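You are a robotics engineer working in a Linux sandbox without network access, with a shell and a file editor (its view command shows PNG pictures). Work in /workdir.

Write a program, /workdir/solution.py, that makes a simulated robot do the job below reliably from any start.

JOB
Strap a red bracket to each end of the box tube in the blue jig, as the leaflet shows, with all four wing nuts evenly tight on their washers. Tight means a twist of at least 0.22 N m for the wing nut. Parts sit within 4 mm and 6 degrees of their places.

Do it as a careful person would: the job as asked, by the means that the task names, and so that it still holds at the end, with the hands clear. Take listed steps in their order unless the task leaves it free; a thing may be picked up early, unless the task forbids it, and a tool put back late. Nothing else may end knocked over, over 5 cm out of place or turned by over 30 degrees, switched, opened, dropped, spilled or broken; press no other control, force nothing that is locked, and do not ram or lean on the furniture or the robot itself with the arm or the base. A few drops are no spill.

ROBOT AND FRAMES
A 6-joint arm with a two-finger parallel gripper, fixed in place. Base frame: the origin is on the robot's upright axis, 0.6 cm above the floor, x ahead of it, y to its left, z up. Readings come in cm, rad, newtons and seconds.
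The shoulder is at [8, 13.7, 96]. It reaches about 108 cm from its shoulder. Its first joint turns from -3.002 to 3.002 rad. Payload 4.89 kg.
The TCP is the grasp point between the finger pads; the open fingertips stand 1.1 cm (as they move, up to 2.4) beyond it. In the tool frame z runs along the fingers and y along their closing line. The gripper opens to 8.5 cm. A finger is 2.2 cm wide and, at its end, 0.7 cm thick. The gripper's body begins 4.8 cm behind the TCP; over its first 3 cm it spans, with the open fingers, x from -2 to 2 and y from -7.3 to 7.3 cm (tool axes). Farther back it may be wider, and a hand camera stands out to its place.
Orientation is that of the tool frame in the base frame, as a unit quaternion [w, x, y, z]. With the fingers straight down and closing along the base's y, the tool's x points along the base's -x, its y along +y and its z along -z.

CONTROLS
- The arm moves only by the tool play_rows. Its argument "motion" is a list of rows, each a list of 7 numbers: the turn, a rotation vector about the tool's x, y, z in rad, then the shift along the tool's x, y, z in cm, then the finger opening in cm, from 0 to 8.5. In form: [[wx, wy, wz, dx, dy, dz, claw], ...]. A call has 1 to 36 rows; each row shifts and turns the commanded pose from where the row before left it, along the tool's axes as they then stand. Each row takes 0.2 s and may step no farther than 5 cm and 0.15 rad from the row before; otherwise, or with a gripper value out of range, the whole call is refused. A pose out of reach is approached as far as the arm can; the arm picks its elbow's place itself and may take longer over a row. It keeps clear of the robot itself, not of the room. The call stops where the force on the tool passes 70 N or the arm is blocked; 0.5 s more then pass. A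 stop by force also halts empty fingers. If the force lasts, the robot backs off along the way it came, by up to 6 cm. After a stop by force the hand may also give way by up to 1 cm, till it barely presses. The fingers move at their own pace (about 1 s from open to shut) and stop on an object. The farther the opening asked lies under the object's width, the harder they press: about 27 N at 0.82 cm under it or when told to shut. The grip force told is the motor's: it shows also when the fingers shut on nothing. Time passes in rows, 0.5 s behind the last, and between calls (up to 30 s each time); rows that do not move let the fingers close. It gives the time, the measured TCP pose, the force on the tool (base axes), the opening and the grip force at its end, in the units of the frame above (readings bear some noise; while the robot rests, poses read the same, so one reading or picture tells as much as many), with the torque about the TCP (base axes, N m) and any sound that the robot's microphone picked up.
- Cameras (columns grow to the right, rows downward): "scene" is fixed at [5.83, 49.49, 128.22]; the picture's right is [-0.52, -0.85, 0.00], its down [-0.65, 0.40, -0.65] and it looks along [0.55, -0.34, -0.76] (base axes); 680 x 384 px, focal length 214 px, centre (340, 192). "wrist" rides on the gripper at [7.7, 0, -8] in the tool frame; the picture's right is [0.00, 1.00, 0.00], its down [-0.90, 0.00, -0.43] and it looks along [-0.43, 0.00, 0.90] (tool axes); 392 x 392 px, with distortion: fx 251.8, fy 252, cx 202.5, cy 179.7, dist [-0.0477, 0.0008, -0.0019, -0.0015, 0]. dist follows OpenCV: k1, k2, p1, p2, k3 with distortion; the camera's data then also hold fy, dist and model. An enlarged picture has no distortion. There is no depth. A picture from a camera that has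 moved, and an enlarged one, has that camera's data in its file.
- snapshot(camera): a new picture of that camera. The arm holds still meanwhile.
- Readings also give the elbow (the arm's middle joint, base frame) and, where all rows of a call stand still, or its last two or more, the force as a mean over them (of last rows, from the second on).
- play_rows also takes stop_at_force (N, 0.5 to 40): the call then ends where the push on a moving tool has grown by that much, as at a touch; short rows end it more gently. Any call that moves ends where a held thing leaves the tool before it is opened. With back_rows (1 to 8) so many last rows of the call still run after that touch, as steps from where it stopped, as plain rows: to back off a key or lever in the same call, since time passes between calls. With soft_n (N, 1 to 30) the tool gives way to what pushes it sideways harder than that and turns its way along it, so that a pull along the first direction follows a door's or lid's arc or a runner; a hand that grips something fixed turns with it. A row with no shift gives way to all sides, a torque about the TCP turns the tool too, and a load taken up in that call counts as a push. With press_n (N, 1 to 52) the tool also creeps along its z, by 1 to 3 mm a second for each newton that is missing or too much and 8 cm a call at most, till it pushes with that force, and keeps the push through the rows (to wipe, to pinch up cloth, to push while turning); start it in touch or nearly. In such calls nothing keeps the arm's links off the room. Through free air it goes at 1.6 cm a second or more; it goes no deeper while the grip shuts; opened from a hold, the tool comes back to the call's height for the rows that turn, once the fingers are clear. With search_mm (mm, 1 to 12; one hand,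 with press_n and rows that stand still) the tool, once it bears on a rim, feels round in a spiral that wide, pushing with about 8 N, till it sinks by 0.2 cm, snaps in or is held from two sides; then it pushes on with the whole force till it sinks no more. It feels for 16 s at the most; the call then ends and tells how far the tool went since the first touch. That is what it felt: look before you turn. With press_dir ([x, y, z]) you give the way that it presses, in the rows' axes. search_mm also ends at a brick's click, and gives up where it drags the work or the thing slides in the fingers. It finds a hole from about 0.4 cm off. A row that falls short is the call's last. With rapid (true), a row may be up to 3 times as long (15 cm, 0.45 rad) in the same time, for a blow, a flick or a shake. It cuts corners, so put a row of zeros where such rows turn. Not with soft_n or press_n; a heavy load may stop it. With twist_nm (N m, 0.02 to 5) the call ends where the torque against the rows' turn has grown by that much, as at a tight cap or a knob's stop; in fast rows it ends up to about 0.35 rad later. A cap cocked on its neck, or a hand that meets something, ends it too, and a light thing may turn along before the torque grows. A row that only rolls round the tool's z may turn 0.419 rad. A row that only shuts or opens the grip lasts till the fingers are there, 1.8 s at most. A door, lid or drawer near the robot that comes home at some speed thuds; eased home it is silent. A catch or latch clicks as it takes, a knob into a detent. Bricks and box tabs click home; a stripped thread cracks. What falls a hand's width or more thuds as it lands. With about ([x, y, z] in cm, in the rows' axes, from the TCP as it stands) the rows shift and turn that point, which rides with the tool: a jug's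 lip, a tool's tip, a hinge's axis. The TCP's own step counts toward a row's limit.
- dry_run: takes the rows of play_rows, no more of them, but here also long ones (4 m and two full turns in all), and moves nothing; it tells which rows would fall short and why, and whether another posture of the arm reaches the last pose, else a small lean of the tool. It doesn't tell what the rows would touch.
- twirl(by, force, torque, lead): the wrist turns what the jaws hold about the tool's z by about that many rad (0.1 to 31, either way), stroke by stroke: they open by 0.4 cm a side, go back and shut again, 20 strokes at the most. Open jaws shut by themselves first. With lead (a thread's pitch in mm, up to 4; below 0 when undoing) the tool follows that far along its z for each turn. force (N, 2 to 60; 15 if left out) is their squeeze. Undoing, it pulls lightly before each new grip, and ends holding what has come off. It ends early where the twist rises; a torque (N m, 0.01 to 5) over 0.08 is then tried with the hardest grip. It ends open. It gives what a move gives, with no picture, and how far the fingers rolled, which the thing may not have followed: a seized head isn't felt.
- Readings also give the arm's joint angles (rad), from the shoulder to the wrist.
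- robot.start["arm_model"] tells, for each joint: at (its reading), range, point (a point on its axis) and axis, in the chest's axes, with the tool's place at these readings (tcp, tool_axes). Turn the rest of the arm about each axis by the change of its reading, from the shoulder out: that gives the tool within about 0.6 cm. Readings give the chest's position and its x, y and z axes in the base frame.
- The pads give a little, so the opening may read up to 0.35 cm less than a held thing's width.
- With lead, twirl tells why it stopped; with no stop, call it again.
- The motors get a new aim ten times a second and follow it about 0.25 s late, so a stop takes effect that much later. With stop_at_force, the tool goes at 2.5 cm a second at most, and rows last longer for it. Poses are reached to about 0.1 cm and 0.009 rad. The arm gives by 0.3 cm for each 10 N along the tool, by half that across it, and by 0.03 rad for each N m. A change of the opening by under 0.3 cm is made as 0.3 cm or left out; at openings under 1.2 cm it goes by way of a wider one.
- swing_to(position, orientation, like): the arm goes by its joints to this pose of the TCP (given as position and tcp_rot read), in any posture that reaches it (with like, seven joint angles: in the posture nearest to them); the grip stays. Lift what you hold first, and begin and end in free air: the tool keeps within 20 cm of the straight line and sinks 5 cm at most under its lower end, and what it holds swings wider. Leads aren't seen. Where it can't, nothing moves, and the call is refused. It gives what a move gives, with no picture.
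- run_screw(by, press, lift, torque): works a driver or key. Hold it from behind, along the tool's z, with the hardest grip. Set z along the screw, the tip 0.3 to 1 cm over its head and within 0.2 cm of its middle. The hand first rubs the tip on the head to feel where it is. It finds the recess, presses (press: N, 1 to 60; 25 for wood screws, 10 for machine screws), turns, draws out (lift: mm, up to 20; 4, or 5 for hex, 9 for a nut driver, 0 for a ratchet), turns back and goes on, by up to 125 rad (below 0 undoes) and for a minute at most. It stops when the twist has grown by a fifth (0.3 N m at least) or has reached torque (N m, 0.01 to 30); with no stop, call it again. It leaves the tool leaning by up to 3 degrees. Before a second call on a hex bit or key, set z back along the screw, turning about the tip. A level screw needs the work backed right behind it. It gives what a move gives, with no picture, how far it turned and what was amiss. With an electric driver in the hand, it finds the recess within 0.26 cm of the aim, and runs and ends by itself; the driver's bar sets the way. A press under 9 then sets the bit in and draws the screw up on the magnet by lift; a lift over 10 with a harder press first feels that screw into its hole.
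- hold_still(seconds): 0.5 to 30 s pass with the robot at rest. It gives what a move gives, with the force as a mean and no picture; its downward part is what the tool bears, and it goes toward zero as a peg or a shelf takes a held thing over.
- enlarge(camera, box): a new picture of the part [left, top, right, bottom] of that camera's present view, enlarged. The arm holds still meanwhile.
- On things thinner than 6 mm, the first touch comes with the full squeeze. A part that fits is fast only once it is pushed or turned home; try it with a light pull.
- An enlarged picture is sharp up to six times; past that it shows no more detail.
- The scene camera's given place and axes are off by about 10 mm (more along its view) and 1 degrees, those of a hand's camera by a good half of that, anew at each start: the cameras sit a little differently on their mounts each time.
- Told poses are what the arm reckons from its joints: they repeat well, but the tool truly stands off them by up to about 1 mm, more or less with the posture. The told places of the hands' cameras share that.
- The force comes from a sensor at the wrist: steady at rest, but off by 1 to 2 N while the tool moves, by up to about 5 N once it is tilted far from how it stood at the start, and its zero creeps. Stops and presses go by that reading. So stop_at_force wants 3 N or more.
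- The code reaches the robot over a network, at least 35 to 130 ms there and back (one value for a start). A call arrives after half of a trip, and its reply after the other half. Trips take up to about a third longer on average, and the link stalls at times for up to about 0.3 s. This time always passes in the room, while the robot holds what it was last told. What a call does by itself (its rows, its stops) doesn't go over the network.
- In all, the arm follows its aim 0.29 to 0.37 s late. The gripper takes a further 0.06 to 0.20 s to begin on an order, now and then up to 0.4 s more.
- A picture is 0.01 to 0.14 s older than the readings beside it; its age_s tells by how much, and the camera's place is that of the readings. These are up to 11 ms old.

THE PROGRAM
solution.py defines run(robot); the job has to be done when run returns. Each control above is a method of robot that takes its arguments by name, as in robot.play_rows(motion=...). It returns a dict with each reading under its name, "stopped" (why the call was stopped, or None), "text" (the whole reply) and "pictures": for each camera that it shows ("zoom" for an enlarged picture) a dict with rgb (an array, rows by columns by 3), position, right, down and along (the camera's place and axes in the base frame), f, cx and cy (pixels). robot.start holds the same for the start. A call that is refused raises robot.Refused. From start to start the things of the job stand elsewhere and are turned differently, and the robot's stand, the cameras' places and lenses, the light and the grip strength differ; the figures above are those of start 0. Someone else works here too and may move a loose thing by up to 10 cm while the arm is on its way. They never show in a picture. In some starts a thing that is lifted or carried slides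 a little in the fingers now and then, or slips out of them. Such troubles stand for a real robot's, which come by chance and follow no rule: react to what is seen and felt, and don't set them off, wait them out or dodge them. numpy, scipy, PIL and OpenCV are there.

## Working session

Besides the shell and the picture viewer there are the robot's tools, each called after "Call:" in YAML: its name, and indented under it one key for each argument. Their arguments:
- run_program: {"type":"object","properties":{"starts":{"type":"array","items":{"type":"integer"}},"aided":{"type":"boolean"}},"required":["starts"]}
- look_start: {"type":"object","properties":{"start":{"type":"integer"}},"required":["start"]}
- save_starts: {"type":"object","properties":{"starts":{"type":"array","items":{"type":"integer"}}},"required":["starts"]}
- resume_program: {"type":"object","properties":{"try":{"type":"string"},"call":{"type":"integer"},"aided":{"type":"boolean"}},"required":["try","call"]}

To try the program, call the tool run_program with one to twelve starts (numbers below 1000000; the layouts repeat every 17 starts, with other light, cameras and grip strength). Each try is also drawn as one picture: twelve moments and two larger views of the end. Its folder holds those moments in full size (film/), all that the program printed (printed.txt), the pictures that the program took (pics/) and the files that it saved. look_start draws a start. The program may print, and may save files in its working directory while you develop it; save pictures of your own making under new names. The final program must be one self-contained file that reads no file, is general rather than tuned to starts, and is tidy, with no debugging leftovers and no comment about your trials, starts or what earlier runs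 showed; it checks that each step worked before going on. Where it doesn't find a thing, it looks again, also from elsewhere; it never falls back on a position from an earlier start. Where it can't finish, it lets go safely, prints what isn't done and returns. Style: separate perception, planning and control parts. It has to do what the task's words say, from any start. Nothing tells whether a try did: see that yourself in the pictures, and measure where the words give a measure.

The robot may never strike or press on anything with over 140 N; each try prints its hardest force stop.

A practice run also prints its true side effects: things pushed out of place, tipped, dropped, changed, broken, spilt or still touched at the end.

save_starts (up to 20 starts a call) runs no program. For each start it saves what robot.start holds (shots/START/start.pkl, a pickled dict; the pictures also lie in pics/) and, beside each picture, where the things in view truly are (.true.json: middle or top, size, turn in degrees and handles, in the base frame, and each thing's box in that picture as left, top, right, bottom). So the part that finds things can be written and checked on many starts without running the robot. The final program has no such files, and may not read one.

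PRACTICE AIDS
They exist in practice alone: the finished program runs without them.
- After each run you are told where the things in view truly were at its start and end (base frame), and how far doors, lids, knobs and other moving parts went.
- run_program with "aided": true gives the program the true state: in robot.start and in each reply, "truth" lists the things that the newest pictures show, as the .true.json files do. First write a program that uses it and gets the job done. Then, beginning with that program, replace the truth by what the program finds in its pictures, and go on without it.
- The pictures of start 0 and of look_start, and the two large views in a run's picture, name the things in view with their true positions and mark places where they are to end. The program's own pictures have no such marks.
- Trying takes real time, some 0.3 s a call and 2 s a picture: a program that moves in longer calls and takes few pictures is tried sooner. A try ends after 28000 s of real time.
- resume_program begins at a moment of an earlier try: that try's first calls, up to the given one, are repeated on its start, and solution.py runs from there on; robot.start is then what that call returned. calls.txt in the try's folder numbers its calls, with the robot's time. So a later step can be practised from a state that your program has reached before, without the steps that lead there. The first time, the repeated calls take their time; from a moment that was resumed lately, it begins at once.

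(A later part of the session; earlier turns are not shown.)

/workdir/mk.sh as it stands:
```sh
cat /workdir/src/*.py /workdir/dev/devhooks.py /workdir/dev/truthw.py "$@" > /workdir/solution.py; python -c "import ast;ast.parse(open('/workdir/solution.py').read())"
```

```bash
cd /workdir && cat src/j_job.py src/i3_wrench.py
```

```text
# ======================================================================
# The job
# ======================================================================

def sight_jig(arm, eye):
    """The jig's rough pose from the fixed camera or, failing that, from the hand's as the hand turns on the spot."""
    def pictures():
        yield Picture(arm.robot.start["pictures"]["scene"])
        for turn in (0, 1.3, -2.6):
            arm.line(turned(arm.aim, EZ * turn))
            yield eye.take()

    for picture in pictures():
        T, score = fit_jig(picture, blue_patches(picture))
        if score > 0.3:
            return upright_jig(T)
    raise Impasse("the blue jig was not found")


class Job:
    """Takes the leaflet's steps in their order, and checks each of them."""

    TRIES = 16      # how often a step is taken up at most

    def __init__(self, robot, seats):
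        self.seats, self.troubles, self.upset = seats, (Setback, robot.Refused), False
        self.arm = Arm(robot)
        eye = Eye(self.arm)
        self.world = World(sight_jig(self.arm, eye))
        self.pilot, self.planner = Pilot(self.arm, self.world), Planner(self.arm.kin, self.world)
        self.scout, self.handler = Scout(self.pilot, eye), Handler(self.pilot, eye)
        self.wrench = Wrench(self.handler)

    def do(self):
        try:
            self.prepare()
            if not self.persist(self.advance, self.TRIES * len(self.seats)):
                raise Impasse("there were too many setbacks")
            self.persist(self.inspect, 2)
        finally:
            self.persist(self.stand_back, 3)

    def persist(self, step, tries):
        """Repeats a step, clearing up after setbacks, until it tells that it is done. Tells if it came to that."""
        for _ in range(tries):
            try:
                if self.upset:
                    self.handler.recover()
                    self.upset = False
                DEV_state(self)  # DEV
                if step():
                    return True
            except self.troubles as trouble:
                print(f"Setback: {trouble}.")
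                DEV("SETBACK", trouble)  # DEV
                self.upset = True
        return False

    def prepare(self):
        if not self.persist(self.scout.get_bearings, 3):
            raise Impasse("the workplace could not be surveyed")
        passed = []
        self.persist(lambda: self.clear_nut(passed), self.TRIES)

    def clear_nut(self, passed):
        """A step towards having no loose nut on the jig, next to it or among the straps. Tells if none is left."""
        world = self.world
        zone = Boxes.join([JIG.boxes.at(world.jig).grown(2.5), *(strap.boxes for strap in world.loose(STRAP))])
        nuts = [nut for nut in world.near(zone, 2.5, [NUT]) if passed.count(nut) < 4]
        if not nuts:
            return True
        nut = self.scout.locate(min(nuts, key=passed.count))
        passed.append(nut)
        if nut in world.near(zone, 2.5):
            reserved = [spot for strap in world.loose(STRAP)[:1] for spot in self.planner.free_spots(strap, 1)]
            self.shift(nut, self.planner.hop_to_stand(nut, reserved))
        return False

    def advance(self):
        """Does the next thing that the assembly needs. Tells if it needs nothing more."""
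        seat = self.next_seat()
        if seat is None:
            return self.tighten_round()
        DEV("=====", seat.name, self.arm.reply["time_s"])  # DEV
        seat.tries += 1
        if seat.tries > self.TRIES:
            raise Impasse(f"the {seat.name} could not be put in place")
        self.fill(seat)
        return False

    def next_seat(self):
        """The first seat that lacks its part. Parts that later ones hold in place are not checked again."""
        for stage in sorted({seat.stage for seat in self.seats}, reverse=True):
            if any([self.is_filled(seat) for seat in self.seats if seat.stage == stage]):
                break
        return next((seat for seat in self.seats if seat.part is None), None)

    def is_filled(self, seat):
        """Whether a seat has its part; it is looked at anew if it may have been disturbed."""
        part = seat.part
        if part and not part.exact:
            height = part.pose[2, 3]
            if not (self.scout.examine(part, 0.8) and seat.takes(part, self.world)):
                part.fitted, part.exact, seat.part = False, False, None
            elif part.kind is NUT:
                part.pose[2, 3] = height    # the count of its turns is finer than the pictures
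        return seat.part is not None

    def fill(self, seat):
        """A step towards having a part in this seat."""
        world = self.world
        if seat.kind not in (STRAP, TUBE) and not seat.strap(world).exact:
            self.scout.examine(seat.strap(world), 0.8)
        thing = self.fetch(seat)
        if not seat.takes(thing, world):
            hop = self.plan(thing, seat)
            if hop is None or not hop.last:
                return self.shift(thing, hop)
            self.handler.pick(thing, hop, True)
            if thing.kind is NUT:
                self.wrench.start(hop.target, seat)
            else:
                self.handler.insert(hop.target, seat)
                self.scout.examine(thing)
        if thing.exact and seat.takes(thing, world):
            seat.part, thing.fitted = thing, True
            if thing.kind is NUT:
                self.wrench.run_down(thing)

    def fetch(self, seat):
        """A loose part for a seat, looked at closely: one that is in it already, the one last handled, or the nearest."""
        world = self.world
        loose = world.loose(seat.kind) or [self.scout.search(seat.kind)]
        if loose[0] is None:
            raise Impasse(f"no loose {seat.kind.name} was found")
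        return self.scout.locate(min(loose, key=lambda thing: (
            not seat.takes(thing, world), thing is not self.handler.last, norm(thing.middle - seat.aim(world)[:3, 3]))))

    def plan(self, thing, seat):
        """The next hop of a thing on its way to a seat; None if there is none, or if such hops keep failing."""
        planner, goals = self.planner, seat.goals(self.world)
        if len(thing.misses) % 4 == 3 and thing.kind is not WASHER:
            return None
        if thing.kind is NUT:
            return planner.next_hop(thing, goals, []) or planner.hop_to_stand(thing)
        return (planner.next_hop(thing, goals, planner.free_spots(thing, 3))
                or planner.next_hop(thing, goals, planner.free_spots(thing, 8)))

    def shift(self, thing, hop):
        """Takes a thing to a halt in the open; without a planned hop, by a rough grasp."""
        hop = hop or self.planner.rough_hop(thing)
        if hop is None:
            self.world.disturb(thing.boxes, 6.0, (thing.kind, *BOARDS))
            thing.misses.clear()
            raise Setback(f"there is no way to get hold of the {thing.kind.name}")
        self.handler.pick(thing, hop, False)
        self.handler.lay(hop)

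    def tighten_round(self):
        """Gives each nut a little more, so that the brackets stay level. Tells if all have twice proved tight."""
        nuts = [seat.part for seat in self.seats if seat.kind is NUT]
        for pair in (nuts[:1:-1], nuts[:2]):
            if min(nut.proofs for nut in pair) < 2:
                for nut in pair:
                    self.wrench.tighten(nut)
        self.wrench.leave()
        return min(nut.proofs for nut in nuts) >= 2

    def inspect(self):
        """Looks whether the tube and the brackets have kept their places under the tightening."""
        for seat in self.seats:
            if seat.kind in (TUBE, BRACKET) and seat.part:
                seat.part.exact = False
                self.is_filled(seat)
        return True

    def stand_back(self):
        """Puts down what the hand may still hold, and takes it clear of the work."""
        self.handler.recover()
        return self.scout.view(self.world.jig[:3, 3], (36, 44), (70, 55), (0, 40, -40))


def shortcomings(seats):
    """What is left undone, in words."""
    return ([f"the {seat.name} is not in its place" for seat in seats if seat.part is None]
            + [f"the {seat.name} is not tight" for seat in seats if seat.kind is NUT and seat.part and seat.part.proofs < 2])


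def run(robot):
    seats = leaflet_seats()
    try:
        Job(robot, seats).do()
    except (Impasse, Setback, robot.Refused) as trouble:
        print(f"Stopped: {trouble}.")
    finally:
        undone = shortcomings(seats)
        print(f"Not done: {'; '.join(undone)}." if undone else "Both brackets are strapped on, and all four wing nuts are tight.")
class Wrench:
    """Threads wing nuts on and tightens them, with the fingers on the hub between the wings."""

    WIDE = 5.2              # an opening that clears the wings
    ROLL = 2.9              # how far the wrist is rolled either way
    AHEAD = math.pi / 8     # the pads sit this far round the hub, with their edges close behind the wings
    WIND_UP = 0.17          # rad that the grip yields for each N m
    TIGHT = (0.36, 0.65)    # the twists (N m) between which all nuts are to end

    def __init__(self, handler):
        self.handler, self.pilot, self.arm, self.world = handler, handler.pilot, handler.arm, handler.world

    def _roll(self, tool):
        return self.arm.kin.inverse(tool, strict=False)[5]

    def slack(self, nut):
        """The turn that a nut has left to go down to its washer, by the count of its turns."""
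        return (nut.pose[2, 3] - self.world.jig[2, 3] - BRACKET_TOP - WASHER_HEIGHT) / LEAD

    def start(self, tip, seat):
        """Sets the held nut on the tip of a bolt and turns it, pressing lightly, until its thread has caught."""
        arm, pilot, nut = self.arm, self.pilot, self.pilot.held
        tip = turned(tip, EZ * (self._roll(tip @ inv(pilot.hold)) + self.ROLL - 0.3))
        for offset in self.handler.offers(seat.play):
            self.handler.bring(shifted(tip, offset), seat.entry, True)
            if abs(self.handler.lower(shifted(tip, offset), seat.push, 0.5, 1.0)) < 0.4:
                sunk = self._first_turn()
                if sunk is not None:
                    nut.pose = pose(frame_zx(EZ, (arm.pose @ pilot.hold)[:3, 0]), tip[:3, 3] - sunk * EZ)
                    pilot.held, nut.exact, nut.twist, nut.proofs = None, True, 0.0, 0
                    return arm.grip(self.WIDE)
            arm.line(shifted(arm.aim, 0.8 * EZ), 0.5)
        raise Setback(f"the {seat.name} did not catch its thread")

    def _first_turn(self):
        """Gives how far the held nut has gone down its thread in its first turn; None if it is still free.

        Where the sinking leaves a doubt, a pull tells. It has to be light, as the work lies loose in the jig.
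        """
        arm = self.arm
        centre, before = (arm.pose @ self.pilot.hold)[:3, 3], self._roll(arm.pose)
        jammed = arm.play([turned(arm.aim, -EZ * 0.145 * k, centre) for k in range(1, 37)], press_n=5, twist_nm=0.2)
        self.handler.check_hold(False)
        angle, sunk = self._roll(arm.pose) - before, centre[2] - (arm.pose @ self.pilot.hold)[2, 3]
        DEV("first stroke: sunk", sunk, "h", (arm.pose @ self.pilot.hold)[2, 3] - self.world.jig[2, 3], "F", arm.force, arm.torque, "angle", angle)  # DEV
        if jammed:
            arm.play([turned(arm.aim, EZ * (angle + 0.3) * s, centre) for s in eased((angle + 0.3) / 0.14)], press_n=2)
        elif sunk > 0.7 * LEAD * angle:
            return LEAD * angle
        seated = arm.pose
        arm.line(seated)
        if not arm.feel(shifted(seated, 0.6 * EZ), 3.0):
            return None
        arm.line(seated)
        return 0.0 if jammed else max(sunk, 0.0)

    def _grasp(self, nut):
        """Shuts the fingers on a nut's hub, with the wrist rolled back as far as the wings allow.

        Gives what the sensor read for the twist while the fingers were still open.
        """
        arm = self.arm
        place = nut.pose[:3, 3] + EZ * (0.42 + fingertip(HUB))
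        tool = min((pose(frame_zx(-EZ, s * nut.pose[:3, 0]) @ rot(EZ * self.AHEAD), place) for s in (1, -1)),
                   key=lambda T: (self._roll(T) + self.ROLL) % (2 * math.pi))
        if arm.claw != self.WIDE:
            arm.grip(self.WIDE)
        if gap(arm.pose, tool)[0] < 1:
            back = self._roll(arm.aim) - self._roll(tool)
            arm.play([tool @ pose(rot(EZ * back * (1 - s))) for s in eased(abs(back) / 0.4)] + [tool])
        else:
            self.leave()
            if not self.pilot.travel(shifted(tool, 3 * EZ)) or arm.feel(tool, 6.0, 0.0):
                raise Setback("the fingers did not get round a wing nut")
        zero = arm.torque[2]
        arm.grip(0)
        DEV("hub", arm.opening, "F", arm.force, arm.torque, "off", (inv(tool) @ arm.pose)[:3, 3], "roll", self._roll(arm.pose))  # DEV
        if abs(arm.opening - HUB) > 0.25:
            arm.grip(self.WIDE)
            raise Setback("a wing nut is not on its bolt as it should be")
        return zero

    def _turn(self, nut, angle, step, **options):
        """Turns the nut in the fingers clockwise, and keeps count."""
        arm = self.arm
        before, count = self._roll(arm.pose), math.ceil(abs(angle) / step)
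        arm.play([arm.aim @ pose(rot(EZ * angle * k / count)) for k in (*range(1, count + 1), count, count)], **options)
        done = self._roll(arm.pose) - before
        self._count(nut, done)
        DEV("turned", done, "slack", self.slack(nut), "F", arm.force, arm.torque, arm.opening)  # DEV

    @staticmethod
    def _count(nut, angle):
        nut.pose = shifted(turned(nut.pose, -EZ * angle), -EZ * LEAD * angle)

    def run_down(self, nut):
        """Runs a nut down until it is just short of its washer, or gets stiff."""
        stiff = False
        while self.slack(nut) > 1.6 and not stiff:
            self._grasp(nut)
            press = {"press_n": 4} if nut.pose[2, 3] - self.world.jig[2, 3] > THREAD_TOP - 0.09 else {}
            self._turn(nut, min(self.slack(nut) - 0.9, self.ROLL - self._roll(self.arm.aim)), 0.3, twist_nm=0.2, **press)
            stiff = bool(self.arm.stopped)
            self.arm.grip(self.WIDE)
        self.leave()

    def tighten(self, nut):
        """Gives a nut its next share of the tightening, in small steps, or eases it if it is too tight."""
        arm, (least, most) = self.arm, self.TIGHT
        if self.slack(nut) < -25:
            raise Impasse("a wing nut turns without getting tight")
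        self.run_down(nut)
        zero, before = self._grasp(nut), self.slack(nut)
        share = float(np.clip(before - 0.2, 0.7, 1.4))
        for _ in range(8):
            left = share - before + self.slack(nut)
            self._turn(nut, min(left, float(np.clip(0.8 * (least + 0.1 - nut.twist), 0.08, 0.36))), 0.06)
            nut.twist = arm.torque[2] - zero
            if nut.twist > least or share - before + self.slack(nut) < 0.05:
                break
        nut.proofs = nut.proofs + 1 if least < nut.twist < most and self.slack(nut) < 5 else 0
        DEV("TIGHT", apply(inv(self.world.jig), nut.pose[:3, 3])[:2].round(), nut.twist, "slack", self.slack(nut) + self.WIND_UP * nut.twist)  # DEV
        if nut.twist > most:
            self._turn(nut, max(-0.45, -self.ROLL - 0.1 - self._roll(arm.aim)), 0.06)
            nut.twist = least
        self._count(nut, -self.WIND_UP * (arm.torque[2] - zero))
        arm.grip(self.WIDE)

    def leave(self):
        """Lifts the open fingers off whatever nut they are round."""
        if self.pilot.space().clearance(self.arm.aim) < 1:
            self.arm.line(shifted(self.arm.aim, 3.5 * EZ), 1.5)
```

```bash
cd /workdir && cat src/i2_handle.py src/i1_scout.py
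```

```text
class Handler:
    """Picks things up and puts them down."""

    GENTLY = np.array([-0.22, 0.1, 0.42, 0.74])     # the steps in which the fingers squeeze a thin rim

    def __init__(self, pilot, eye):
        self.pilot, self.eye, self.arm, self.world = pilot, eye, pilot.arm, pilot.world
        self.last = None        # the thing taken last
        self.origin = None      # the tool's pose as it took that thing
        self.width = 0.0        # the fingers' opening on that thing

    def _opening_for(self, tool, width, thing):
        """How far the fingers may open around a thing without meeting anything else."""
        others = self.world.obstacles(thing)[1:]
        least = min(0.2, finger_boxes(width + Grasps.PLAY).at(tool).clearance(others) - 0.01)
        return next(min(8.5, width + play) for play in (1.8, 1.4, 1.0, 0.75, Grasps.PLAY)
                    if finger_boxes(width + play).at(tool).clearance(others) > least)

    def _standoff(self, tool, opening, length=5.0):
        """A pose from which the open hand can go straight to the tool pose."""
        space = Space(self.arm.kin, self.world.obstacles(), opening)
        least = min(0.2, space.clearance(tool) - 0.03)
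        up = unit(EZ - tool[:3, 1] * tool[2, 1])
        for share in (0.0, 0.3, 0.6):
            way = unit(share * up - (1 - share) * tool[:3, 2])
            if all(space.clearance(shifted(tool, d * way)) > least for d in np.arange(0.5, length + 0.1, 0.5)):
                return shifted(tool, length * way)
        return shifted(tool, length * up)

    def pick(self, thing, hop, exactly):
        """Takes a thing and lifts it. With exactly, it has to sit in the fingers as planned."""
        arm, tool = self.arm, thing.pose @ hop.grasp
        opening = self._opening_for(tool, hop.width, thing)
        thing.misses.append(tool)
        if not self.pilot.travel(self._standoff(tool, opening)):
            arm.grip(opening)
            if not self.pilot.travel(self._standoff(tool, opening)):
                raise Setback(f"no clear way to the {thing.kind.name}")
        self.world.disturb(thing.boxes, 0.6)
        if len(thing.misses) == 1 and not self._still_there(thing):
            raise Setback(f"the {thing.kind.name} has been moved")
        arm.grip(opening)
        tool = self._reach_round(thing, tool, hop.width)
        for asked in hop.width - self.GENTLY if thing.kind is WASHER else [0]:
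            arm.grip(asked)
        DEV("gripped", arm.opening, "of", hop.width, arm.squeeze, "F", arm.force, "off", (inv(tool) @ arm.pose)[:3, 3])  # DEV
        if arm.opening < arm.claw + 0.12 or (exactly and not -0.2 - 0.15 * thing.kind.round < arm.opening - hop.width < 0.14):
            arm.grip(opening)
            raise Setback(f"the fingers did not get the {thing.kind.name}")
        off = (inv(tool) @ arm.pose)[:3, 3] * (1, 0, 1)
        self.pilot.held, self.pilot.hold = thing, shifted(inv(hop.grasp), -off)
        self.last, self.origin, self.width = thing, arm.pose, arm.opening
        if (hop.tips and self._tip_up(thing)) or arm.feel(shifted(arm.aim, 1.4 * EZ), 25, 0.0):
            raise Setback(f"the {thing.kind.name} is caught on something")
        arm.line(shifted(arm.aim, (2.6 + hop.sag) * EZ), 1.5)
        self.check_hold(exactly)

    def _tip_up(self, thing):
        """Turns the held thing upright where it lies. Tells if something got in the way."""
        arm, hold = self.arm, self.pilot.hold
        poses = thing.kind.tipped_up(arm.pose @ hold, eased(16))
        stopped = arm.play([T @ inv(hold) for T in poses], stop_at_force=25)
        self.origin = arm.pose
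        return bool(stopped)

    def _still_there(self, thing):
        picture, screens = self.eye.frame(apply(thing.pose, thing.shape.corners)), self.world.obstacles(thing)[1:]
        T, score = fit(thing.shape, thing.pose, [picture], NEAR, FLAT, screens)
        DEV_fit("last look", thing, T, score, [picture], self.world)  # DEV
        hidden = picture.edges(thing.shape, thing.pose, screens)[1].sum() < 20
        return hidden or (score > 0.7 * thing.kind.sure and thing.kind.miss(T, thing.pose)[0] < 0.3)

    def _reach_round(self, thing, tool, width):
        """Brings the open fingers round a thing; if it lies low, they feel for the floor. Gives the pose taken."""
        arm = self.arm
        floor = self.world.floor(thing.middle, thing)
        if finger_boxes(width).at(tool).lowest() - floor < 0.2:
            height = finger_boxes(arm.claw).at(tool).lowest() - floor
            touched = arm.feel(shifted(tool, 0.3 * EZ), slow=0.1) or arm.feel(shifted(tool, -(height + 0.3) * EZ), 3.0, 1.0)
            short = (arm.pose[2, 3] - tool[2, 3] + height) * touched
            DEV("touch floor", touched, short, "height", height)  # DEV
            if short < 0.2 or short < height + 0.1:
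                tool = shifted(tool, short * (short < 0.2) * EZ)
                arm.line(tool)
                return tool
        elif not arm.feel(tool) or gap(arm.pose, tool)[0] < 0.15:
            return tool
        raise Setback(f"the fingers met something on their way round the {thing.kind.name}")

    def holding(self):
        return self.arm.opening > max(self.arm.claw + 0.12, 0.3 * self.width)

    def check_hold(self, exactly):
        """Makes sure that the thing is still held. With exactly, looks how it sits: it may have slid or swung."""
        thing, arm = self.pilot.held, self.arm
        if not self.holding():
            raise Setback(f"the {thing.kind.name} slipped out of the fingers")
        if exactly:
            picture = self.eye.frame(apply(arm.pose @ self.pilot.hold, thing.shape.corners), 0.9)
            pinch = picture.tool @ pose(None, EZ * (fingertip(arm.opening) - 0.4))
            thing.pose = picture.tool @ self.pilot.hold
            T, score = fit_in_hand(thing, picture, pinch)
            DEV_fit("in hand", thing, T, score, [picture], self.world, pinch)  # DEV
            DEV("weight", arm.force[2], arm.squeeze)  # DEV
            if score < 0.9 * thing.kind.sure:
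                raise Setback(f"the {thing.kind.name} does not sit in the fingers as it should")
            thing.pose, self.pilot.hold = T, inv(picture.tool) @ T

    def bring(self, target, height, exactly):
        """Carries the held thing to that height over a target pose."""
        arm, pilot, over = self.arm, self.pilot, shifted(target, height * EZ)
        tool = over @ inv(pilot.hold)
        if not any(pilot.travel(shifted(tool, above * EZ)) for above in (0, 2, 4)):
            raise Setback(f"no clear way for the {pilot.held.kind.name}")
        for _ in range(3):
            self.check_hold(exactly)
            tool = over @ inv(pilot.hold)
            if Space(arm.kin, self.world.obstacles(pilot.held), arm.opening).clearance(tool) < 0.1:
                raise Setback(f"the {pilot.held.kind.name} has swung too far in the fingers")
            shift, turn = gap(arm.aim, tool)
            if exactly or shift > 0.5:
                arm.settle(tool)
            if shift < 0.5 and turn < 0.06:
                break

    def offers(self, play):
        """Offsets with which to offer a part to its seat; its place is least sure across the closing line."""
        along = unit(self.arm.pose[:3, 1] * (1, 1, 0))
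        steps = ((0, 0), (1, 0), (-1, 0), (0, 0.9), (0, -0.9), (2, 0), (-2, 0), (3, 0), (-3, 0))
        return [play * (a * np.cross(along, EZ) + b * along) for a, b in steps]

    def lower(self, target, force, beyond, slow):
        """Lowers the held thing until it bears on something; gives its height over the target then."""
        self.arm.feel(shifted(target, -beyond * EZ) @ inv(self.pilot.hold), force, slow)
        height = (self.arm.pose @ self.pilot.hold)[2, 3] - target[2, 3]
        DEV("height", height, "lateral", ((self.arm.pose @ self.pilot.hold)[:3, 3] - target[:3, 3]) @ self.world.jig[:3, :2], "F", self.arm.force, self.arm.torque, self.arm.opening)  # DEV
        if not self.holding():
            raise Setback(f"the {self.pilot.held.kind.name} was pushed out of the fingers")
        return height

    def lay(self, hop):
        """Puts the held thing down in the open."""
        self.bring(hop.target, 2.5 + hop.sag, False)
        self.arm.feel(shifted(self.arm.aim, -(4 + hop.sag) * EZ), 4.0, 2.3)
        self.pilot.held.misses.clear()
        self.pilot.held.halts.append(hop.target)
        self.release()

    def insert(self, target, seat):
        """Lowers the held thing into its seat and lets go."""
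        self.bring(target, seat.entry, True)
        height = None
        for offset in self.offers(seat.play):
            if height is not None:
                height = max(height, 0.6) + 0.5
                self.arm.line(shifted(target, offset + height * EZ) @ inv(self.pilot.hold))
                self.check_hold(True)
                self.arm.settle(shifted(target, offset + height * EZ) @ inv(self.pilot.hold))
            beyond = 0.0 if seat.drop else 0.4 + Arm.GIVE * seat.push
            height = self.lower(shifted(target, offset), seat.push, beyond, seat.entry)
            if (height < 0.22 and self._is_level(target)) if seat.drop else height < 0.4:
                return self.release()
        raise Setback(f"the {seat.name} would not go into its place")

    def _is_level(self, target):
        """Whether the held thing has come down evenly; one that has met a bolt's tip swings in the fingers."""
        self.check_hold(True)
        thing = self.pilot.held
        corners = apply(thing.pose, thing.shape.corners)
        return corners[:, 2].max() - apply(target, thing.shape.corners)[:, 2].max() < 0.28 + 0.04 * thing.shape.radius

    def release(self):
        """Lets go and draws the hand back."""
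        thing, arm = self.pilot.held, self.arm
        thing.pose, self.pilot.held = arm.pose @ self.pilot.hold, None
        self.world.disturb(thing.boxes, 0.4)
        arm.grip(self._opening_for(arm.pose, arm.opening + 0.1, thing))
        self.withdraw()

    def withdraw(self):
        self.arm.line(self._standoff(self.arm.pose, self.arm.opening), 1.5)

    def recover(self):
        """After a setback: puts back what the hand holds, notes what it has lost, and gets it clear."""
        arm, pilot, thing = self.arm, self.pilot, self.pilot.held
        arm.rest(1.0)
        arm.aim = arm.pose
        self.world.disturb(hand_boxes(arm.opening).at(arm.pose), 1.5)
        if thing is not None and self.holding():
            if gap(arm.pose, self.origin)[0] > 2:
                arm.line(shifted(arm.aim, 2 * EZ), 1.0)
                pilot.travel(shifted(self.origin, 3 * EZ))
            arm.feel(shifted(arm.aim, EZ * (self.world.bench - arm.aim[2, 3])), 5.0, 50)
            self.release()
        elif thing is not None:
            T, pilot.held = arm.pose @ pilot.hold, None
            middle = apply(T, thing.shape.middle)
            thing.pose = thing.shape.resting(T[:3, :3], middle, self.world.floor(middle, thing))
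            self.world.disturb(thing.boxes, 6.0)
        if pilot.space().clearance(arm.aim) < 1:
            self.withdraw()


class Pilot:
    """Takes the hand, and the thing it holds, about the workplace without touching anything."""

    def __init__(self, arm, world):
        self.arm, self.world = arm, world
        self.held, self.hold = None, None

    def space(self):
        world = self.world
        unknown = [] if world.surveyed else [World.UNSURVEYED.at(world.jig)]
        load = None if self.held is None else self.held.shape.boxes.at(self.hold)
        return Space(self.arm.kin, Boxes.join([world.obstacles(self.held), *unknown]), self.arm.opening, load)

    def travel(self, T):
        """Goes to a tool pose; tells if there was a clear way."""
        route = self.space().route(self.arm.aim, T, 4.5 if self.held is None else 3.0, self.world.bench + 7)
        if route is not None:
            self.arm.follow(route + route[-1:])
        return route is not None


class Scout:
    """Carries the camera to where it is needed, and keeps what is known of the workplace up to date."""

    STATIONS = ((-43, -5), (-43, 15), (-20, 15), (-20, -7), (3, -7), (3, 15), (25, 15), (25, -7))

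    def __init__(self, pilot, eye):
        self.pilot, self.eye, self.arm, self.world = pilot, eye, pilot.arm, pilot.world

    def view(self, target, distances, elevations, azimuths, suits=lambda eye: True):
        """Aims the camera at a point; angles are in degrees, azimuths against the jig's y. Tells if it could."""
        if self.arm.opening < 8 and Space(self.arm.kin, self.world.obstacles(), 8.5).clearance(self.arm.aim) > 0.5:
            self.arm.grip(8.5)
        ahead = azimuth(self.world.jig[:3, 1])
        poses = self.pilot.space().viewpoints(self.eye.mount, target, distances, np.radians(elevations),
                                              ahead + np.radians(azimuths), self.arm.aim)
        return any(suits((T @ self.eye.mount)[:3, 3]) and self.pilot.travel(T) for T in poses)

    def overviews(self, targets, distance, elevation, turn):
        """A whole picture of each of these points."""
        return [self.eye.take() for target in targets
                if any(self.view(target, distance + np.array([0, 6, 12]), elevation - np.array([0, 10, 20]), turn + np.array(sides))
                       for sides in ([0], [25, -25, 50, -50]))]

    def close_ups(self, thing, count, border, elevations=(62, 45)):
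        """Pictures of a thing from well separated sides that leave it in open view."""
        middle, pictures = thing.middle, []
        points = apply(thing.pose, thing.shape.points[::7])
        screens, distance = self.world.obstacles(thing)[1:], 14 + 1.5 * thing.shape.radius

        def suits(eye, apart, shown):
            return (all(angle_between(eye - middle, p.eye - middle) > rad(apart) for p in pictures)
                    and np.mean(screens.entry(eye, points) > 0.99) >= shown)

        for apart, shown in ((42, 0.9), (35, 0.7), (35, 0.4), (25, 0.0)):
            while len(pictures) < count and self.view(
                    middle, (distance, distance + 7), np.add(elevations, 0 if pictures else 9), range(-180, 180, 30),
                    lambda eye: suits(eye, apart, shown)):
                pictures.append(self.eye.frame(points, border))
        return pictures

    def get_bearings(self):
        """Finds out exactly where the jig is, how the camera sits on the hand, and what lies where."""
        world = self.world
        world.things, world.surveyed = [], False
        for picture in self.overviews([world.jig[:3, 3]], 36, 75, 0):
            world.jig = upright_jig(fit_jig(picture, [*blue_patches(picture), world.jig])[0])
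        ring = ((65, 0), (38, 0), (38, 80), (65, 130), (95, 90), (95, 0), (95, -90), (65, -130), (38, -80))
        of_jig = [self.eye.take() for elevation, turn in ring
                  if self.view(world.jig[:3, 3], (23, 27, 32), (elevation, 0.7 * elevation + 20), [turn])]
        for reach in ((1.6, 1.2, 0.8, 0.5), (0.8, 0.5), ()):
            self._calibrate(of_jig, reach, None)
        pictures = of_jig + self.overviews(self._stations(), 36, 78, 0) + self.overviews([apply(world.jig, (0, 24, 10))], 45, 38, 0)
        world.things.append(Thing(LEAFLET, find_leaflet(pictures, world)))
        for kind, count in STOCK.items():
            for T in itertools.islice(candidates(kind, pictures, world, False), count):
                world.things.append(Thing(kind, T))
        world.surveyed = True
        before = world.jig
        self._calibrate(of_jig, (), self._touch_plate())
        for thing in world.things:
            thing.pose = world.jig @ inv(before) @ thing.pose
        for thing in world.all(BATTEN_BOARD) + world.all(PEG_BOARD) + world.all(NUT):
            if not self.examine(thing, 0.85):
                world.things.remove(thing)
        return True

    def _stations(self):
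        return apply(self.world.jig, [(x, y, 0) for x, y in self.STATIONS])

    def _touch_plate(self):
        """The height of the jig's plate by a touch where it is bare, or None."""
        over = self.world.jig @ pose(frame_zx(-EZ, -EY), (0, 0, fingertip(0)))
        spots = [over @ pose(None, (x, y, 0)) for x in (0, -4, 4) for y in (0, -1.5, 1.5)]
        others = Boxes.join([thing.boxes for thing in self.world.things])
        self.arm.grip(0)
        for spot in sorted(spots, key=lambda T: -min(6.0, others.distance(T[:3, 3])[0]))[::3]:
            if self.pilot.travel(shifted(spot, 3 * EZ)):
                touched = self.arm.feel(shifted(spot, -0.8 * EZ), slow=1.6)
                height = self.arm.pose[2, 3] - fingertip(0)
                self.arm.line(shifted(spot, 7 * EZ))
                DEV("touch", height - self.world.jig[2, 3])  # DEV
                if touched and abs(height - self.world.jig[2, 3]) < 0.5:
                    return height
        return None

    def _calibrate(self, pictures, reach, height):
        fits = [(p, *fit(JIG, self.world.jig, [p], (*reach, 0.3, 0.2, 0.1))) for p in pictures]
        best = max((score for _, _, score in fits), default=0)
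        sightings = [(p, T) for p, T, score in fits if score > max(0.25, 0.7 * best)]
        if len(sightings) < 3:
            raise Setback("the jig could not be made out")
        self.eye.correction, self.world.jig = calibrate(sightings, height)
        DEV("calibrate", [round(s, 2) for _, _, s in fits], self.eye.correction[:3, 3], self.world.jig[:3, 3])  # DEV
        for picture in pictures:
            picture.camera = picture.told @ self.eye.correction

    def examine(self, thing, strictness=1.0):
        """Finds a thing's exact pose near where it is thought to be. Tells if it is there."""
        for _ in range(2):
            pictures = self.close_ups(thing, 3, 1.5)
            T, score = recognise(thing, pictures, self.world)
            DEV_fit("examine", thing, thing.pose if T is None else T, score, pictures, self.world)  # DEV
            if score < 0.7 * strictness * thing.kind.sure:
                return False
            shift, turn = thing.kind.miss(T, thing.pose)
            if shift > 0.4 or turn > 0.3:
                thing.misses.clear()
            thing.exact = score > strictness * thing.kind.sure
            if thing.exact or not thing.fitted:
                thing.pose = T
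            if shift < 1.3:
                break
        return thing.exact

    def search(self, kind, near=None, rounds=4):
        """Looks for such a thing that is not among the known ones: round a place, then all over. None if in vain."""
        looks = [(self._stations(), 34, 80, [0], 1.0), (self._stations(), 28, 62, [60, -60], 0.85),
                 (self._stations(), 27, 85, [20, 160], 0.75)]
        if near is not None:
            looks.insert(0, ([near], 28, 72, [0, 90, -90], 0.9))
        for targets, distance, elevation, turns, strictness in looks[:rounds]:
            pictures = [picture for turn in turns for picture in self.overviews(targets, distance, elevation, turn)]
            for T in itertools.islice(candidates(kind, pictures, self.world, True), 3):
                thing = Thing(kind, T)
                self.world.things.append(thing)
                if self.examine(thing, strictness):
                    return thing
                self.world.things.remove(thing)
        return None

    def locate(self, thing):
        """The thing, or one like it, with its own pose and those of the loose things beside it known exactly."""
        expected = thing.middle
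        if not thing.exact and not self.examine(thing):
            self.world.things.remove(thing)
            kind, thing = thing.kind, self.search(thing.kind, thing.middle, 2)
            if thing is None:
                raise Setback(f"a {kind.name} is not where it was")
        if norm(thing.middle - expected) > 0.6:
            self.world.disturb(thing.boxes, 3.0, BOARDS)
        for other in self.world.near(thing.boxes, 6.0, BOARDS) + self.world.near(thing.boxes, 2.5):
            if not (other.exact or other.fitted or self.examine(other, 0.85)):
                self.world.things.remove(other)
                self.search(other.kind, other.middle, 1)
        return thing
```

```bash
cd /workdir && sh mk.sh dev/full.py && cat dev/full.py dev/devhooks.py dev/brief.py && cat src/g2_grasp.py src/g3_seats.py
```

```text
DEV_plain=run
def run(robot): DEV_run(DEV_plain,robot)
import pickle,time,traceback
DEVLOG={'pics':[],'events':[]}
np.set_printoptions(precision=3,suppress=True,linewidth=170)
DEVTXT=[]; DEVT0=time.time()
def DEV_picture(p,eye):
    p.id=len(DEVLOG['pics'])
    DEVLOG['pics'].append(dict(png=cv2.imencode('.png',p.rgb)[1],told=p.told,camera=p.camera,f=p.f,centre=p.centre,tool=p.tool,opening=eye.arm.opening,t=eye.arm.reply['time_s']))
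def DEV(*a):
    DEVTXT.append(f"[{len(DEVLOG['pics'])-1}|{DEVLOG.get('calls',0)}] "+' '.join(f'{x:.3f}' if isinstance(x,(float,np.floating)) else str(x) for x in a))
def DEV_event(name,**k): DEVLOG['events'].append(dict(name=name,pic=len(DEVLOG['pics'])-1,**k))
class DEV_Robot:
    def __init__(s,r): s._r=r; s.start=r.start; s.Refused=r.Refused; DEVLOG['calls']=0; DEVLOG['truth']={}
    def __getattr__(s,n):
        def f(**k):
            r=getattr(s._r,n)(**k); DEVLOG['calls']+=1
            if 'truth' in r: DEVLOG['truth'][len(DEVLOG['pics'])]=r['truth']
            extra=[l for l in r['text'].split('\n') if l.split(':')[0] not in ('time_s','position','tcp_rot','wrist_force','torque','opening','finger_force','joint angles','elbow','chest position','chest axes','taken','mean force') and not l.startswith('joints allow') and not l.startswith('stops so far') and 'times; it has' not in l and 'changed by as much as was asked' not in l]
            if extra: DEV('   >>',n,' / '.join(extra)[:400])
            return r
        return f
def DEV_run(body,robot):
    try: body(DEV_Robot(robot))
    except Exception: DEV(traceback.format_exc()); print(traceback.format_exc()[-600:])
    DEV('real',time.time()-DEVT0,'cpu',time.process_time())
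    pickle.dump(DEVLOG,open('log.pkl','wb')); open('log.txt','w').write('\n'.join(DEVTXT)+'\n')

DEV_NAMES={'strap':'black bolt strap','tube':'box tube','bracket':'red angle bracket','washer':'large washer'}
def DEV_fit(tag,thing,T,score,pictures,world,frame=None):
    F=world.jig if frame is None else frame; c=thing.shape.middle if frame is None else apply(inv(thing.pose),frame[:3,3])
    mid=apply(T,thing.shape.middle); tr=''
    if DEVLOG['truth']:
        cand=[t for t in DEVLOG['truth'][max(DEVLOG['truth'])] if t['name']==DEV_NAMES.get(thing.kind.name,thing.kind.name)]
        if cand:
            t=min(cand,key=lambda t:norm(t['centre']-mid)); tr=f"| truth-fit {((t['centre']-mid)@F[:3,:3]).round(2)} tilt {t['tilt']}"
    DEV(tag,thing.kind.name,f'{score:.2f} at',apply(inv(world.jig),mid).round(2),f'tilt {math.degrees(angle_between(T[:3,2],EZ)):.1f} moved',((apply(T,c)-apply(thing.pose,c))@F[:3,:3]).round(2),np.degrees(rotvec(T[:3,:3]@thing.pose[:3,:3].T)@F[:3,:3]).round(1),tr)
    DEV_event('fit',tag=tag,kind=thing.kind.name,T=T,score=score,pics=[p.id for p in pictures],world=[(t.kind.name,t.pose) for t in world.things if t is not thing],jig=world.jig,prior=thing.pose)

def DEV_state(job):
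    W=job.world
    DEV_event('state',call=DEVLOG['calls']+DEVLOG.get('base',0),D=job.scout.eye.correction,jig=W.jig,world=[(t.kind.name,t.pose) for t in W.things],flags=[(t.exact,t.fitted,list(t.misses)) for t in W.things],
              seats=[W.things.index(s.part) if s.part else None for s in job.seats],claw=job.arm.claw,aim=job.arm.aim)
    DEV('state',sum(e['name']=='state' for e in DEVLOG['events'])-1,'t',job.arm.reply['time_s'],'real',round(time.time()-DEVT0),'cpu',round(time.process_time()))
import sys,re
# brief.py run [until-regex]: one line per state
out=[];cur=''
for l in open(f'/workdir/runs/{sys.argv[1]}/log.txt'):
    if len(sys.argv)>2 and re.search(sys.argv[2],l): break
    m=re.match(r'\[(-?\d+)\|(\d+)\] +(.*)',l)
    if not m: continue
    t=m[3]; w=t.split()
    def err():
        e=re.search(r'truth-fit \[(.*?)\]',t)
        d=sum(float(x)**2 for x in e[1].split())**.5 if e else 0
        return f'!{d:.2f}' if d>.22 else ''
    if t.startswith('state'): out.append(cur); cur=f'{w[1]}@{m[1]} {float(w[3]):.0f}s:'
    elif t.startswith('====='): cur+=' '+''.join(x[0].upper() for x in w[1:-2] if x!='wing')+w[-2]
    elif w[0]=='TIGHT': cur+=f' T{float(w[-3]):.2f}@{float(w[-1]):.1f}'
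    elif t.startswith('examine'): cur+=' '+re.match(r'examine (?:wing )?(.*?) at',t)[1].replace(' 0.','.')+err()+(f"/{float(re.search(r'tilt (\S+)',t)[1]):.0f}" if 'nut' in t or 'strap' in t else '')
    elif t.startswith('in hand'): cur+=' h'+re.search(r' 0(\.\d+) at',t)[1]+err()
    elif t.startswith('last look'): cur+=' l'+re.search(r' 0(\.\d+) at',t)[1]
    elif t.startswith('plan'): cur+=' '+t[t.index('['):].replace(' ','')
    elif t.startswith('height'): cur+=f' H{float(w[1]):.2f}'
    elif t.startswith('first stroke'): cur+=f' sunk{w[3]}'
    elif t.startswith('gripped'): cur+=f' g{float(w[1]):.2f}'
    elif w[0] in('SETBACK','rough','pull','SNUG','TIGHT','real','Traceback','CHECK'): cur+=' '+t[:70]
    elif t.startswith('>>') and not re.search('torque grew|push on|push grew',t): cur+=' '+t[13:90]
print('\n'.join(out+[cur]))
class Grasps:
    """All the ways to hold a kind of part: tool poses in the part's frame, and the room that the hand takes."""

    PLAY = 0.5      # the least by which the fingers open wider than the part

    def __init__(self, kind):
        rows = []
        for pinch in kind.pinches:
            line, width = pinch.line, pinch.width
            room, shut = hand_boxes(width + self.PLAY, width), hand_boxes(width + 0.3)
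            first = np.cross(line, np.cross(line, EZ if abs(line[2]) < 0.9 else EY))
            ways = [rot(line * k * math.pi / 18) @ first for k in range(36)] if pinch.approach is None else [pinch.approach]
            for z, side, (x, depth) in itertools.product(ways, (1, -1), pinch.places):
                R = frame_zx(z, np.cross(side * line, z))
                G = pose(R, pinch.middle - R @ (x, 0, fingertip(width) - depth))
                covered = pinch.second is None or (pinch.second @ z < 0 and abs(x + pinch.second @ R[:, 0]) < 0.9)
                if kind.round or (covered and shut.at(G).clearance(kind.shape.boxes, 0.5) > -0.1 * (pinch.second is not None)):
                    rows.append((room.at(G), G, width, pinch.cost + 0.1 / depth + 0.1 / (1.1 - abs(x)), pinch.firm, pinch.sag))
        hands, *columns = zip(*rows)
        self.poses, self.width, self.cost, self.firm, self.sag = map(np.array, columns)
        self.hands, self.count = Boxes.join(hands), len(hands[0].middle)

    def boxes(self, index):
        return self.hands[(np.reshape(index, (-1, 1)) * self.count + np.arange(self.count)).ravel()]


@dataclass
class Hop:
    """One pick and place."""
    grasp: np.ndarray       # the tool's pose in the part's frame
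    width: float            # the part's width there
    target: np.ndarray      # where the part goes
    sag: float              # how far it may swing down on the way
    last: bool = False      # whether the target is a goal rather than a halt
    tips: bool = False      # whether the part is tipped upright before it is lifted


class Planner:
    """Finds the grasps, and the halts for changing them, that bring a part to a goal."""

    HOP_COST = 2.0
    # A halt needs wider margins than the place where a part is, since it never comes to lie quite as planned.
    AT_START, AT_GOAL, AT_HALT = (-0.06, 0.01, 0.04), (0.01, 0.01, 0.04), (0.01, 0.25, 0.1)

    def __init__(self, kinematics, world):
        self.kin, self.world = kinematics, world
        self._grasps = {}

    def grasps(self, kind):
        if kind not in self._grasps:
            self._grasps[kind] = Grasps(kind)
        return self._grasps[kind]

    def free_spots(self, thing, count, keep_clear=()):
        """The roomiest places for a thing, some way apart, towards the bench's front; for what may roll, not at its edge."""
        world, radius = self.world, max(3.5, thing.shape.radius)
        rows = BENCH[0, 1] + radius + np.array([1.6, 4, 8, 12, 17, 23])
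        local = np.array(list(itertools.product(np.arange(-46, 28, 1.5), rows)))
        spots = apply(world.jig, np.column_stack([local, np.full(len(local), -PLATE)]))
        others = Boxes.join([world.obstacles(thing)[1:], Boxes.around([square(spot, 7) for spot in keep_clear])])
        room = others.distance(spots + 0.4 * EZ) - radius
        inward = local[:, 1] - BENCH[0, 1]
        merit = np.minimum(room, 3.0) - 0.03 * np.abs(local[:, 0]) - (0.1 * inward if radius > 3.5 else 0.2 * np.abs(inward - 13))
        chosen = []
        for k in np.argsort(-merit):
            if room[k] > -0.25 * radius and len(chosen) < count and all(norm(spots[k] - s) > 9 for s in chosen):
                chosen.append(spots[k])
        return chosen

    def lay_outs(self, thing, rests, spots, headings=12):
        """(cost, pose) for the thing lying free at these spots."""
        others, first = self.world.obstacles(thing)[1:], azimuth(self.world.jig[:3, 0])
        poses = [(cost, thing.shape.resting(rot(EZ * (first + 2 * math.pi * k / headings)) @ R, spot, spot[2]))
                 for spot in spots for R, cost in rests if cost is not None for k in range(headings)]
        return [(cost, T) for cost, T in poses if thing.shape.boxes.at(T).clearance(others) > 0.7]

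    def _rough_costs(self, grasps, T):
        """The least that each grasp can cost with the part at T, going by the tool's tilt and its reach."""
        tools = T @ grasps.poses
        z, tcp = tools[:, :3, 2], tools[:, :3, 3]
        tilt = np.arccos(np.clip(-z[:, 2], -1, 1))
        tip = tcp[:, 2] + 2.1 * z[:, 2] - 1.1 * np.abs(tools[:, 2, 0]) - (grasps.width / 2 + 1) * np.abs(tools[:, 2, 1])
        wrist = np.linalg.norm(tcp - self.kin.hand * z - self.kin.base, axis=1)
        possible = (tilt < rad(78)) & (tip > self.world.bench) & (wrist < self.kin.upper + self.kin.fore + self.kin.link)
        return np.where(possible, 0.15 * tilt + 0.5 * tilt ** 2 + 0.3 * tilt ** 4, np.inf)

    def _true_costs(self, thing, T, rough, margins):
        """The rough costs, with what nearness to obstacles and to the joints' limits adds to them.

        margins are the least gaps to the floor and to other things, and the least angle left to the joints.
        """
        grasps, obstacles = self.grasps(thing.kind), self.world.obstacles(thing)
        costs, index, joints = np.full(len(rough), np.inf), [], []
        for k in np.nonzero(np.isfinite(rough))[0]:
            tool = T @ grasps.poses[k]
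            q = self.kin.inverse(tool)
            if q is not None and self.kin.inverse(shifted(tool, 8 * EZ)) is not None:
                index.append(k)
                joints.append(q)
        if not index:
            return costs
        hands, joints = grasps.boxes(index).at(T), np.array(joints)
        floors = self.world.supports(apply(T, thing.shape.middle), thing)
        below = hands.gaps(obstacles[floors], 0.1).reshape(len(index), -1).min(1)
        beside = hands.gaps(obstacles[~floors], 0.6).reshape(len(index), -1).min(1)
        spare = np.minimum(joints - self.kin.limits[:, 0], self.kin.limits[:, 1] - joints).min(1)
        for k, q, low, near, left in zip(index, joints, below, beside, spare):
            if np.greater((low, near, left), margins).all() and self.kin.boxes(q).clearance(obstacles, 0.6) > 0.3:
                costs[k] = rough[k] + 3 * (0.6 - near) ** 2 + 2 * max(0.0, 0.3 - left) + 5 * max(0.0, -low)
        return costs

    def next_hop(self, thing, goals, spots, firm=True):
        """The first hop of the cheapest way to one of the goals, given as (cost, pose), with halts at these spots.

        None if there is no way.
        """
        grasps = self.grasps(thing.kind)
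        stations = [(np.inf, thing.pose), *goals, *self.lay_outs(thing, thing.kind.rests, spots)]
        fees = np.array([fee + sum(np.abs(T - halt).max() < 0.6 for halt in thing.halts) for fee, T in stations])
        is_goal = np.isin(np.arange(len(stations)), 1 + np.arange(len(goals)))
        costs = np.array([self._rough_costs(grasps, T) for _, T in stations], np.float32)
        if firm:
            costs[np.ix_(is_goal, ~grasps.firm)] = np.inf
        costs[0] += self._miss_costs(thing, thing.pose @ grasps.poses)
        checked = set()
        while True:
            way = self._cheapest_way(costs, grasps.cost + self.HOP_COST, fees, is_goal)
            if way is None:
                return None
            fresh = [s for s in (0, way[-1][1], *(s for _, s in way)) if s not in checked]
            if not fresh:
                g, s = way[0]
                DEV("plan", thing.kind.name, len(checked), "checked;", [(round(math.degrees(math.acos(-(stations[a][1] @ grasps.poses[k])[2, 2] * .99999))), round(math.degrees(math.acos(-(stations[b][1] @ grasps.poses[k])[2, 2] * .99999))), float(grasps.width[k]), round(float(costs[a, k] + costs[b, k] + grasps.cost[k] + fees[b]), 1)) for a, (k, b) in zip([0] + [x for _, x in way], way)])  # DEV
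                return Hop(grasps.poses[g], float(grasps.width[g]), stations[s][1], float(grasps.sag[g]),
                           bool(is_goal[s] and firm), bool(grasps.firm[g] and self._needs_tipping(thing, thing.pose)))
            s, T = fresh[0], stations[fresh[0]][1]
            margins = self.AT_START if s == 0 else self.AT_GOAL if is_goal[s] else self.AT_HALT
            costs[s] = self._true_costs(thing, T, costs[s], margins)
            for P in thing.kind.tipped_up(T, (1, 0.66, 0.33)) if self._needs_tipping(thing, T) else []:
                tipping = np.where(grasps.firm & np.isfinite(self._rough_costs(grasps, P)), costs[s], np.inf)
                costs[s, grasps.firm] = self._true_costs(thing, P, tipping, margins)[grasps.firm]
            checked.add(s)

    @staticmethod
    def _needs_tipping(thing, T):
        """A strap that is lifted by a level bolt swings round it, so it is stood up on the bench first."""
        return thing.kind is STRAP and T[2, 2] < 0.9

    def hop_to_stand(self, nut, keep_clear=()):
        """The next hop towards having a nut upright in the open; it may be let go askew, as it rights itself."""
        for count in (2, 5):
            spots = self.free_spots(nut, count, keep_clear)
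            goals = [(2 * up + 4 * tilt ** 2, nut.shape.resting(T[:3, :3] @ rot(EX * tilt), T[:3, 3], T[2, 3] + up))
                     for _, T in self.lay_outs(nut, NUT.rests[:1], spots)
                     for tilt in (0, 0.25, -0.25, 0.45, -0.45) for up in (0, 0.4)]
            hop = self.next_hop(nut, goals, spots, firm=False)
            if hop:
                return hop
        return None

    def rough_hop(self, thing):
        """A hop that takes a thing by whatever the fingers can get at, and carries it to a free spot as it hangs."""
        obstacles, points = self.world.obstacles(thing), apply(thing.pose, thing.shape.points)
        outward, options = azimuth(thing.middle - self.kin.base), []
        leans = [(0, 0)] + [(tilt, side) for tilt in (0.35, 0.7) for side in (0, 0.8, -0.8, 1.6, -1.6)]
        for centre, (tilt, side), roll in itertools.product([thing.middle, *thing.boxes.middle], leans, range(24)):
            R = frame_zx(heading(outward + side) * math.sin(tilt) - EZ * math.cos(tilt), heading(roll * math.pi / 12))
            local = (points - centre) @ R
            for depth in (0.7, 0.35, 0.0, -0.35):
                between = local[(np.abs(local[:, 0]) < 1.1) & (local[:, 2] < depth)]
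                if len(between) > 8:
                    left, right = between[between[:, 1].argmin()], between[between[:, 1].argmax()]
                    width, bite = right[1] - left[1], depth - between[:, 2].min()
                    if width < 7.5:
                        tool = pose(R, centre + R @ (0, (left + right)[1] / 2, depth - fingertip(width)))
                        cost = tilt + angle_between(right - left, EY) + 0.5 / bite + self._miss_costs(thing, tool[None])[0]
                        options.append((cost + 0.1 * (width + norm(centre - thing.middle)), width, tool))
        targets = self.lay_outs(thing, [(thing.pose[:3, :3], 0)], self.free_spots(thing, 4))
        for _, width, tool in sorted(options, key=lambda option: option[0]):
            space, grasp = Space(self.kin, obstacles, width + Grasps.PLAY), inv(thing.pose) @ tool
            if space.clearance(tool) > 0.05 and space.front.at(tool).distance(points).min() > 0:
                for _, T in targets:
                    if space.clearance(shifted(T @ grasp, 2 * EZ)) > 1:
                        DEV("rough hop", thing.kind.name, width, tool[:3, 2])  # DEV
                        return Hop(grasp, width, T, min(7.0, thing.shape.radius - 1))
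        return None

    @staticmethod
    def _miss_costs(thing, tools):
        """What these tool poses cost extra for being like ones that have failed."""
        return sum((1.5 * ((tools[:, :3, :3] * miss[:3, :3]).sum((1, 2)) > 2.8) for miss in thing.misses), np.zeros(len(tools)))

    @staticmethod
    def _cheapest_way(costs, grasp_fees, fees, is_goal):
        """(grasp, station) pairs that lead from station 0 to a goal in three hops at most."""
        ahead, layers, best, hops = np.where(is_goal, fees, np.inf), [], np.inf, 0
        while len(layers) < 3 and best > (len(layers) + 1) * grasp_fees.min():
            arriving = costs + ahead[:, None].astype(np.float32)
            leaving = costs + (arriving.min(0) + grasp_fees).astype(np.float32)
            layers.append((leaving, arriving))
            if leaving[0].min() < best:
                best, hops = leaving[0].min(), len(layers)
            ahead = np.where(is_goal, np.inf, leaving.min(1) + fees)
        way, station = [], 0
        for leaving, arriving in layers[:hops][::-1]:
            grasp = int(leaving[station].argmin())
            station = int(arriving[:, grasp].argmin())
            way.append((grasp, station))
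        return way or None


@dataclass
class Seat:
    """A part's place in the assembly."""
    name: str
    stage: int              # its step in the leaflet
    kind: Kind
    place: np.ndarray       # in the jig's frame
    entry: float            # the height from which the part is lowered
    push: float             # the force with which it is lowered
    play: float = 0.15      # by how much the aim is changed when it does not go in
    drop: float = 0.0       # how far above its place it is let go, so that the fingers touch nothing
    part: Thing = None
    tries: int = 0          # the picks, good and bad, spent on it

    def takes(self, thing, world):
        """Whether a thing sits here."""
        if self.kind is NUT:
            offset = apply(inv(world.jig @ self.place), thing.pose[:3, 3])
            return norm(offset[:2]) < 0.6 and -1.0 < offset[2] < 0.25 and thing.pose[2, 2] > 0.99
        shift, turn = self.kind.miss(thing.pose, world.jig @ self.place)
        return shift < 0.39 and turn < rad(5.5)

    def aim(self, world):
        """The pose to bring a part to; what goes over the bolts is aimed at them as they stand."""
        T = world.jig @ self.place
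        if self.kind in (STRAP, TUBE):
            return T
        tips = apply(self.strap(world).pose, [(s * BOLT_X, 0, BOLT_TOP) for s in (1, -1)])
        if self.kind is BRACKET:
            line = tips[0] - tips[1]
            return pose(frame_zx(EZ, line * (line @ T[:3, 0])), (*(tips.mean(0) + 0.03 * T[:3, 1])[:2], T[2, 3]))
        return pose(T[:3, :3], (*min(tips, key=lambda tip: norm(tip - T[:3, 3]))[:2], T[2, 3]))

    def strap(self, world):
        return min(world.all(STRAP), key=lambda strap: norm(strap.middle - apply(world.jig, self.place[:3, 3])))

    def goals(self, world):
        turns = [pose(rot(EZ * k * math.pi / 6)) for k in range(12)] if self.kind is NUT else self.kind.twins
        return [(0.0, shifted(self.aim(world) @ turn, self.drop * EZ)) for turn in turns]


def leaflet_seats():
    """All seats in the leaflet's order. That of a nut is the tip of its bolt."""
    ends = (("left", -1), ("right", 1))
    bolts = [(f"{end} {side}", s * POCKET_X, y) for end, s in ends for side, y in (("rear", BOLT_X), ("front", -BOLT_X))]

    def across(s, x, z):
        return pose(rot(EZ * -s * math.pi / 2), (s * x, 0, z))

    return ([Seat(f"{end} strap", 1, STRAP, across(s, POCKET_X + 0.04, 0), 2.5, 8, 0.25) for end, s in ends]
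            + [Seat("tube", 2, TUBE, pose(None, (0, 0, BAR + TUBE_HEIGHT / 2)), 3.6, 12, 0.25)]
            + [Seat(f"{end} bracket", 3, BRACKET, across(s, POCKET_X, BRACKET_TOP), 3.7, 4, drop=0.5) for end, s in ends]
            + [Seat(f"{bolt} washer", 4, WASHER, pose(None, (x, y, BRACKET_TOP + WASHER_HEIGHT / 2)), 2.1, 4, drop=0.35)
               for bolt, x, y in bolts]
            + [Seat(f"{bolt} wing nut", 5, NUT, pose(None, (x, y, THREAD_TOP)), 1.6, 4) for bolt, x, y in bolts])
```

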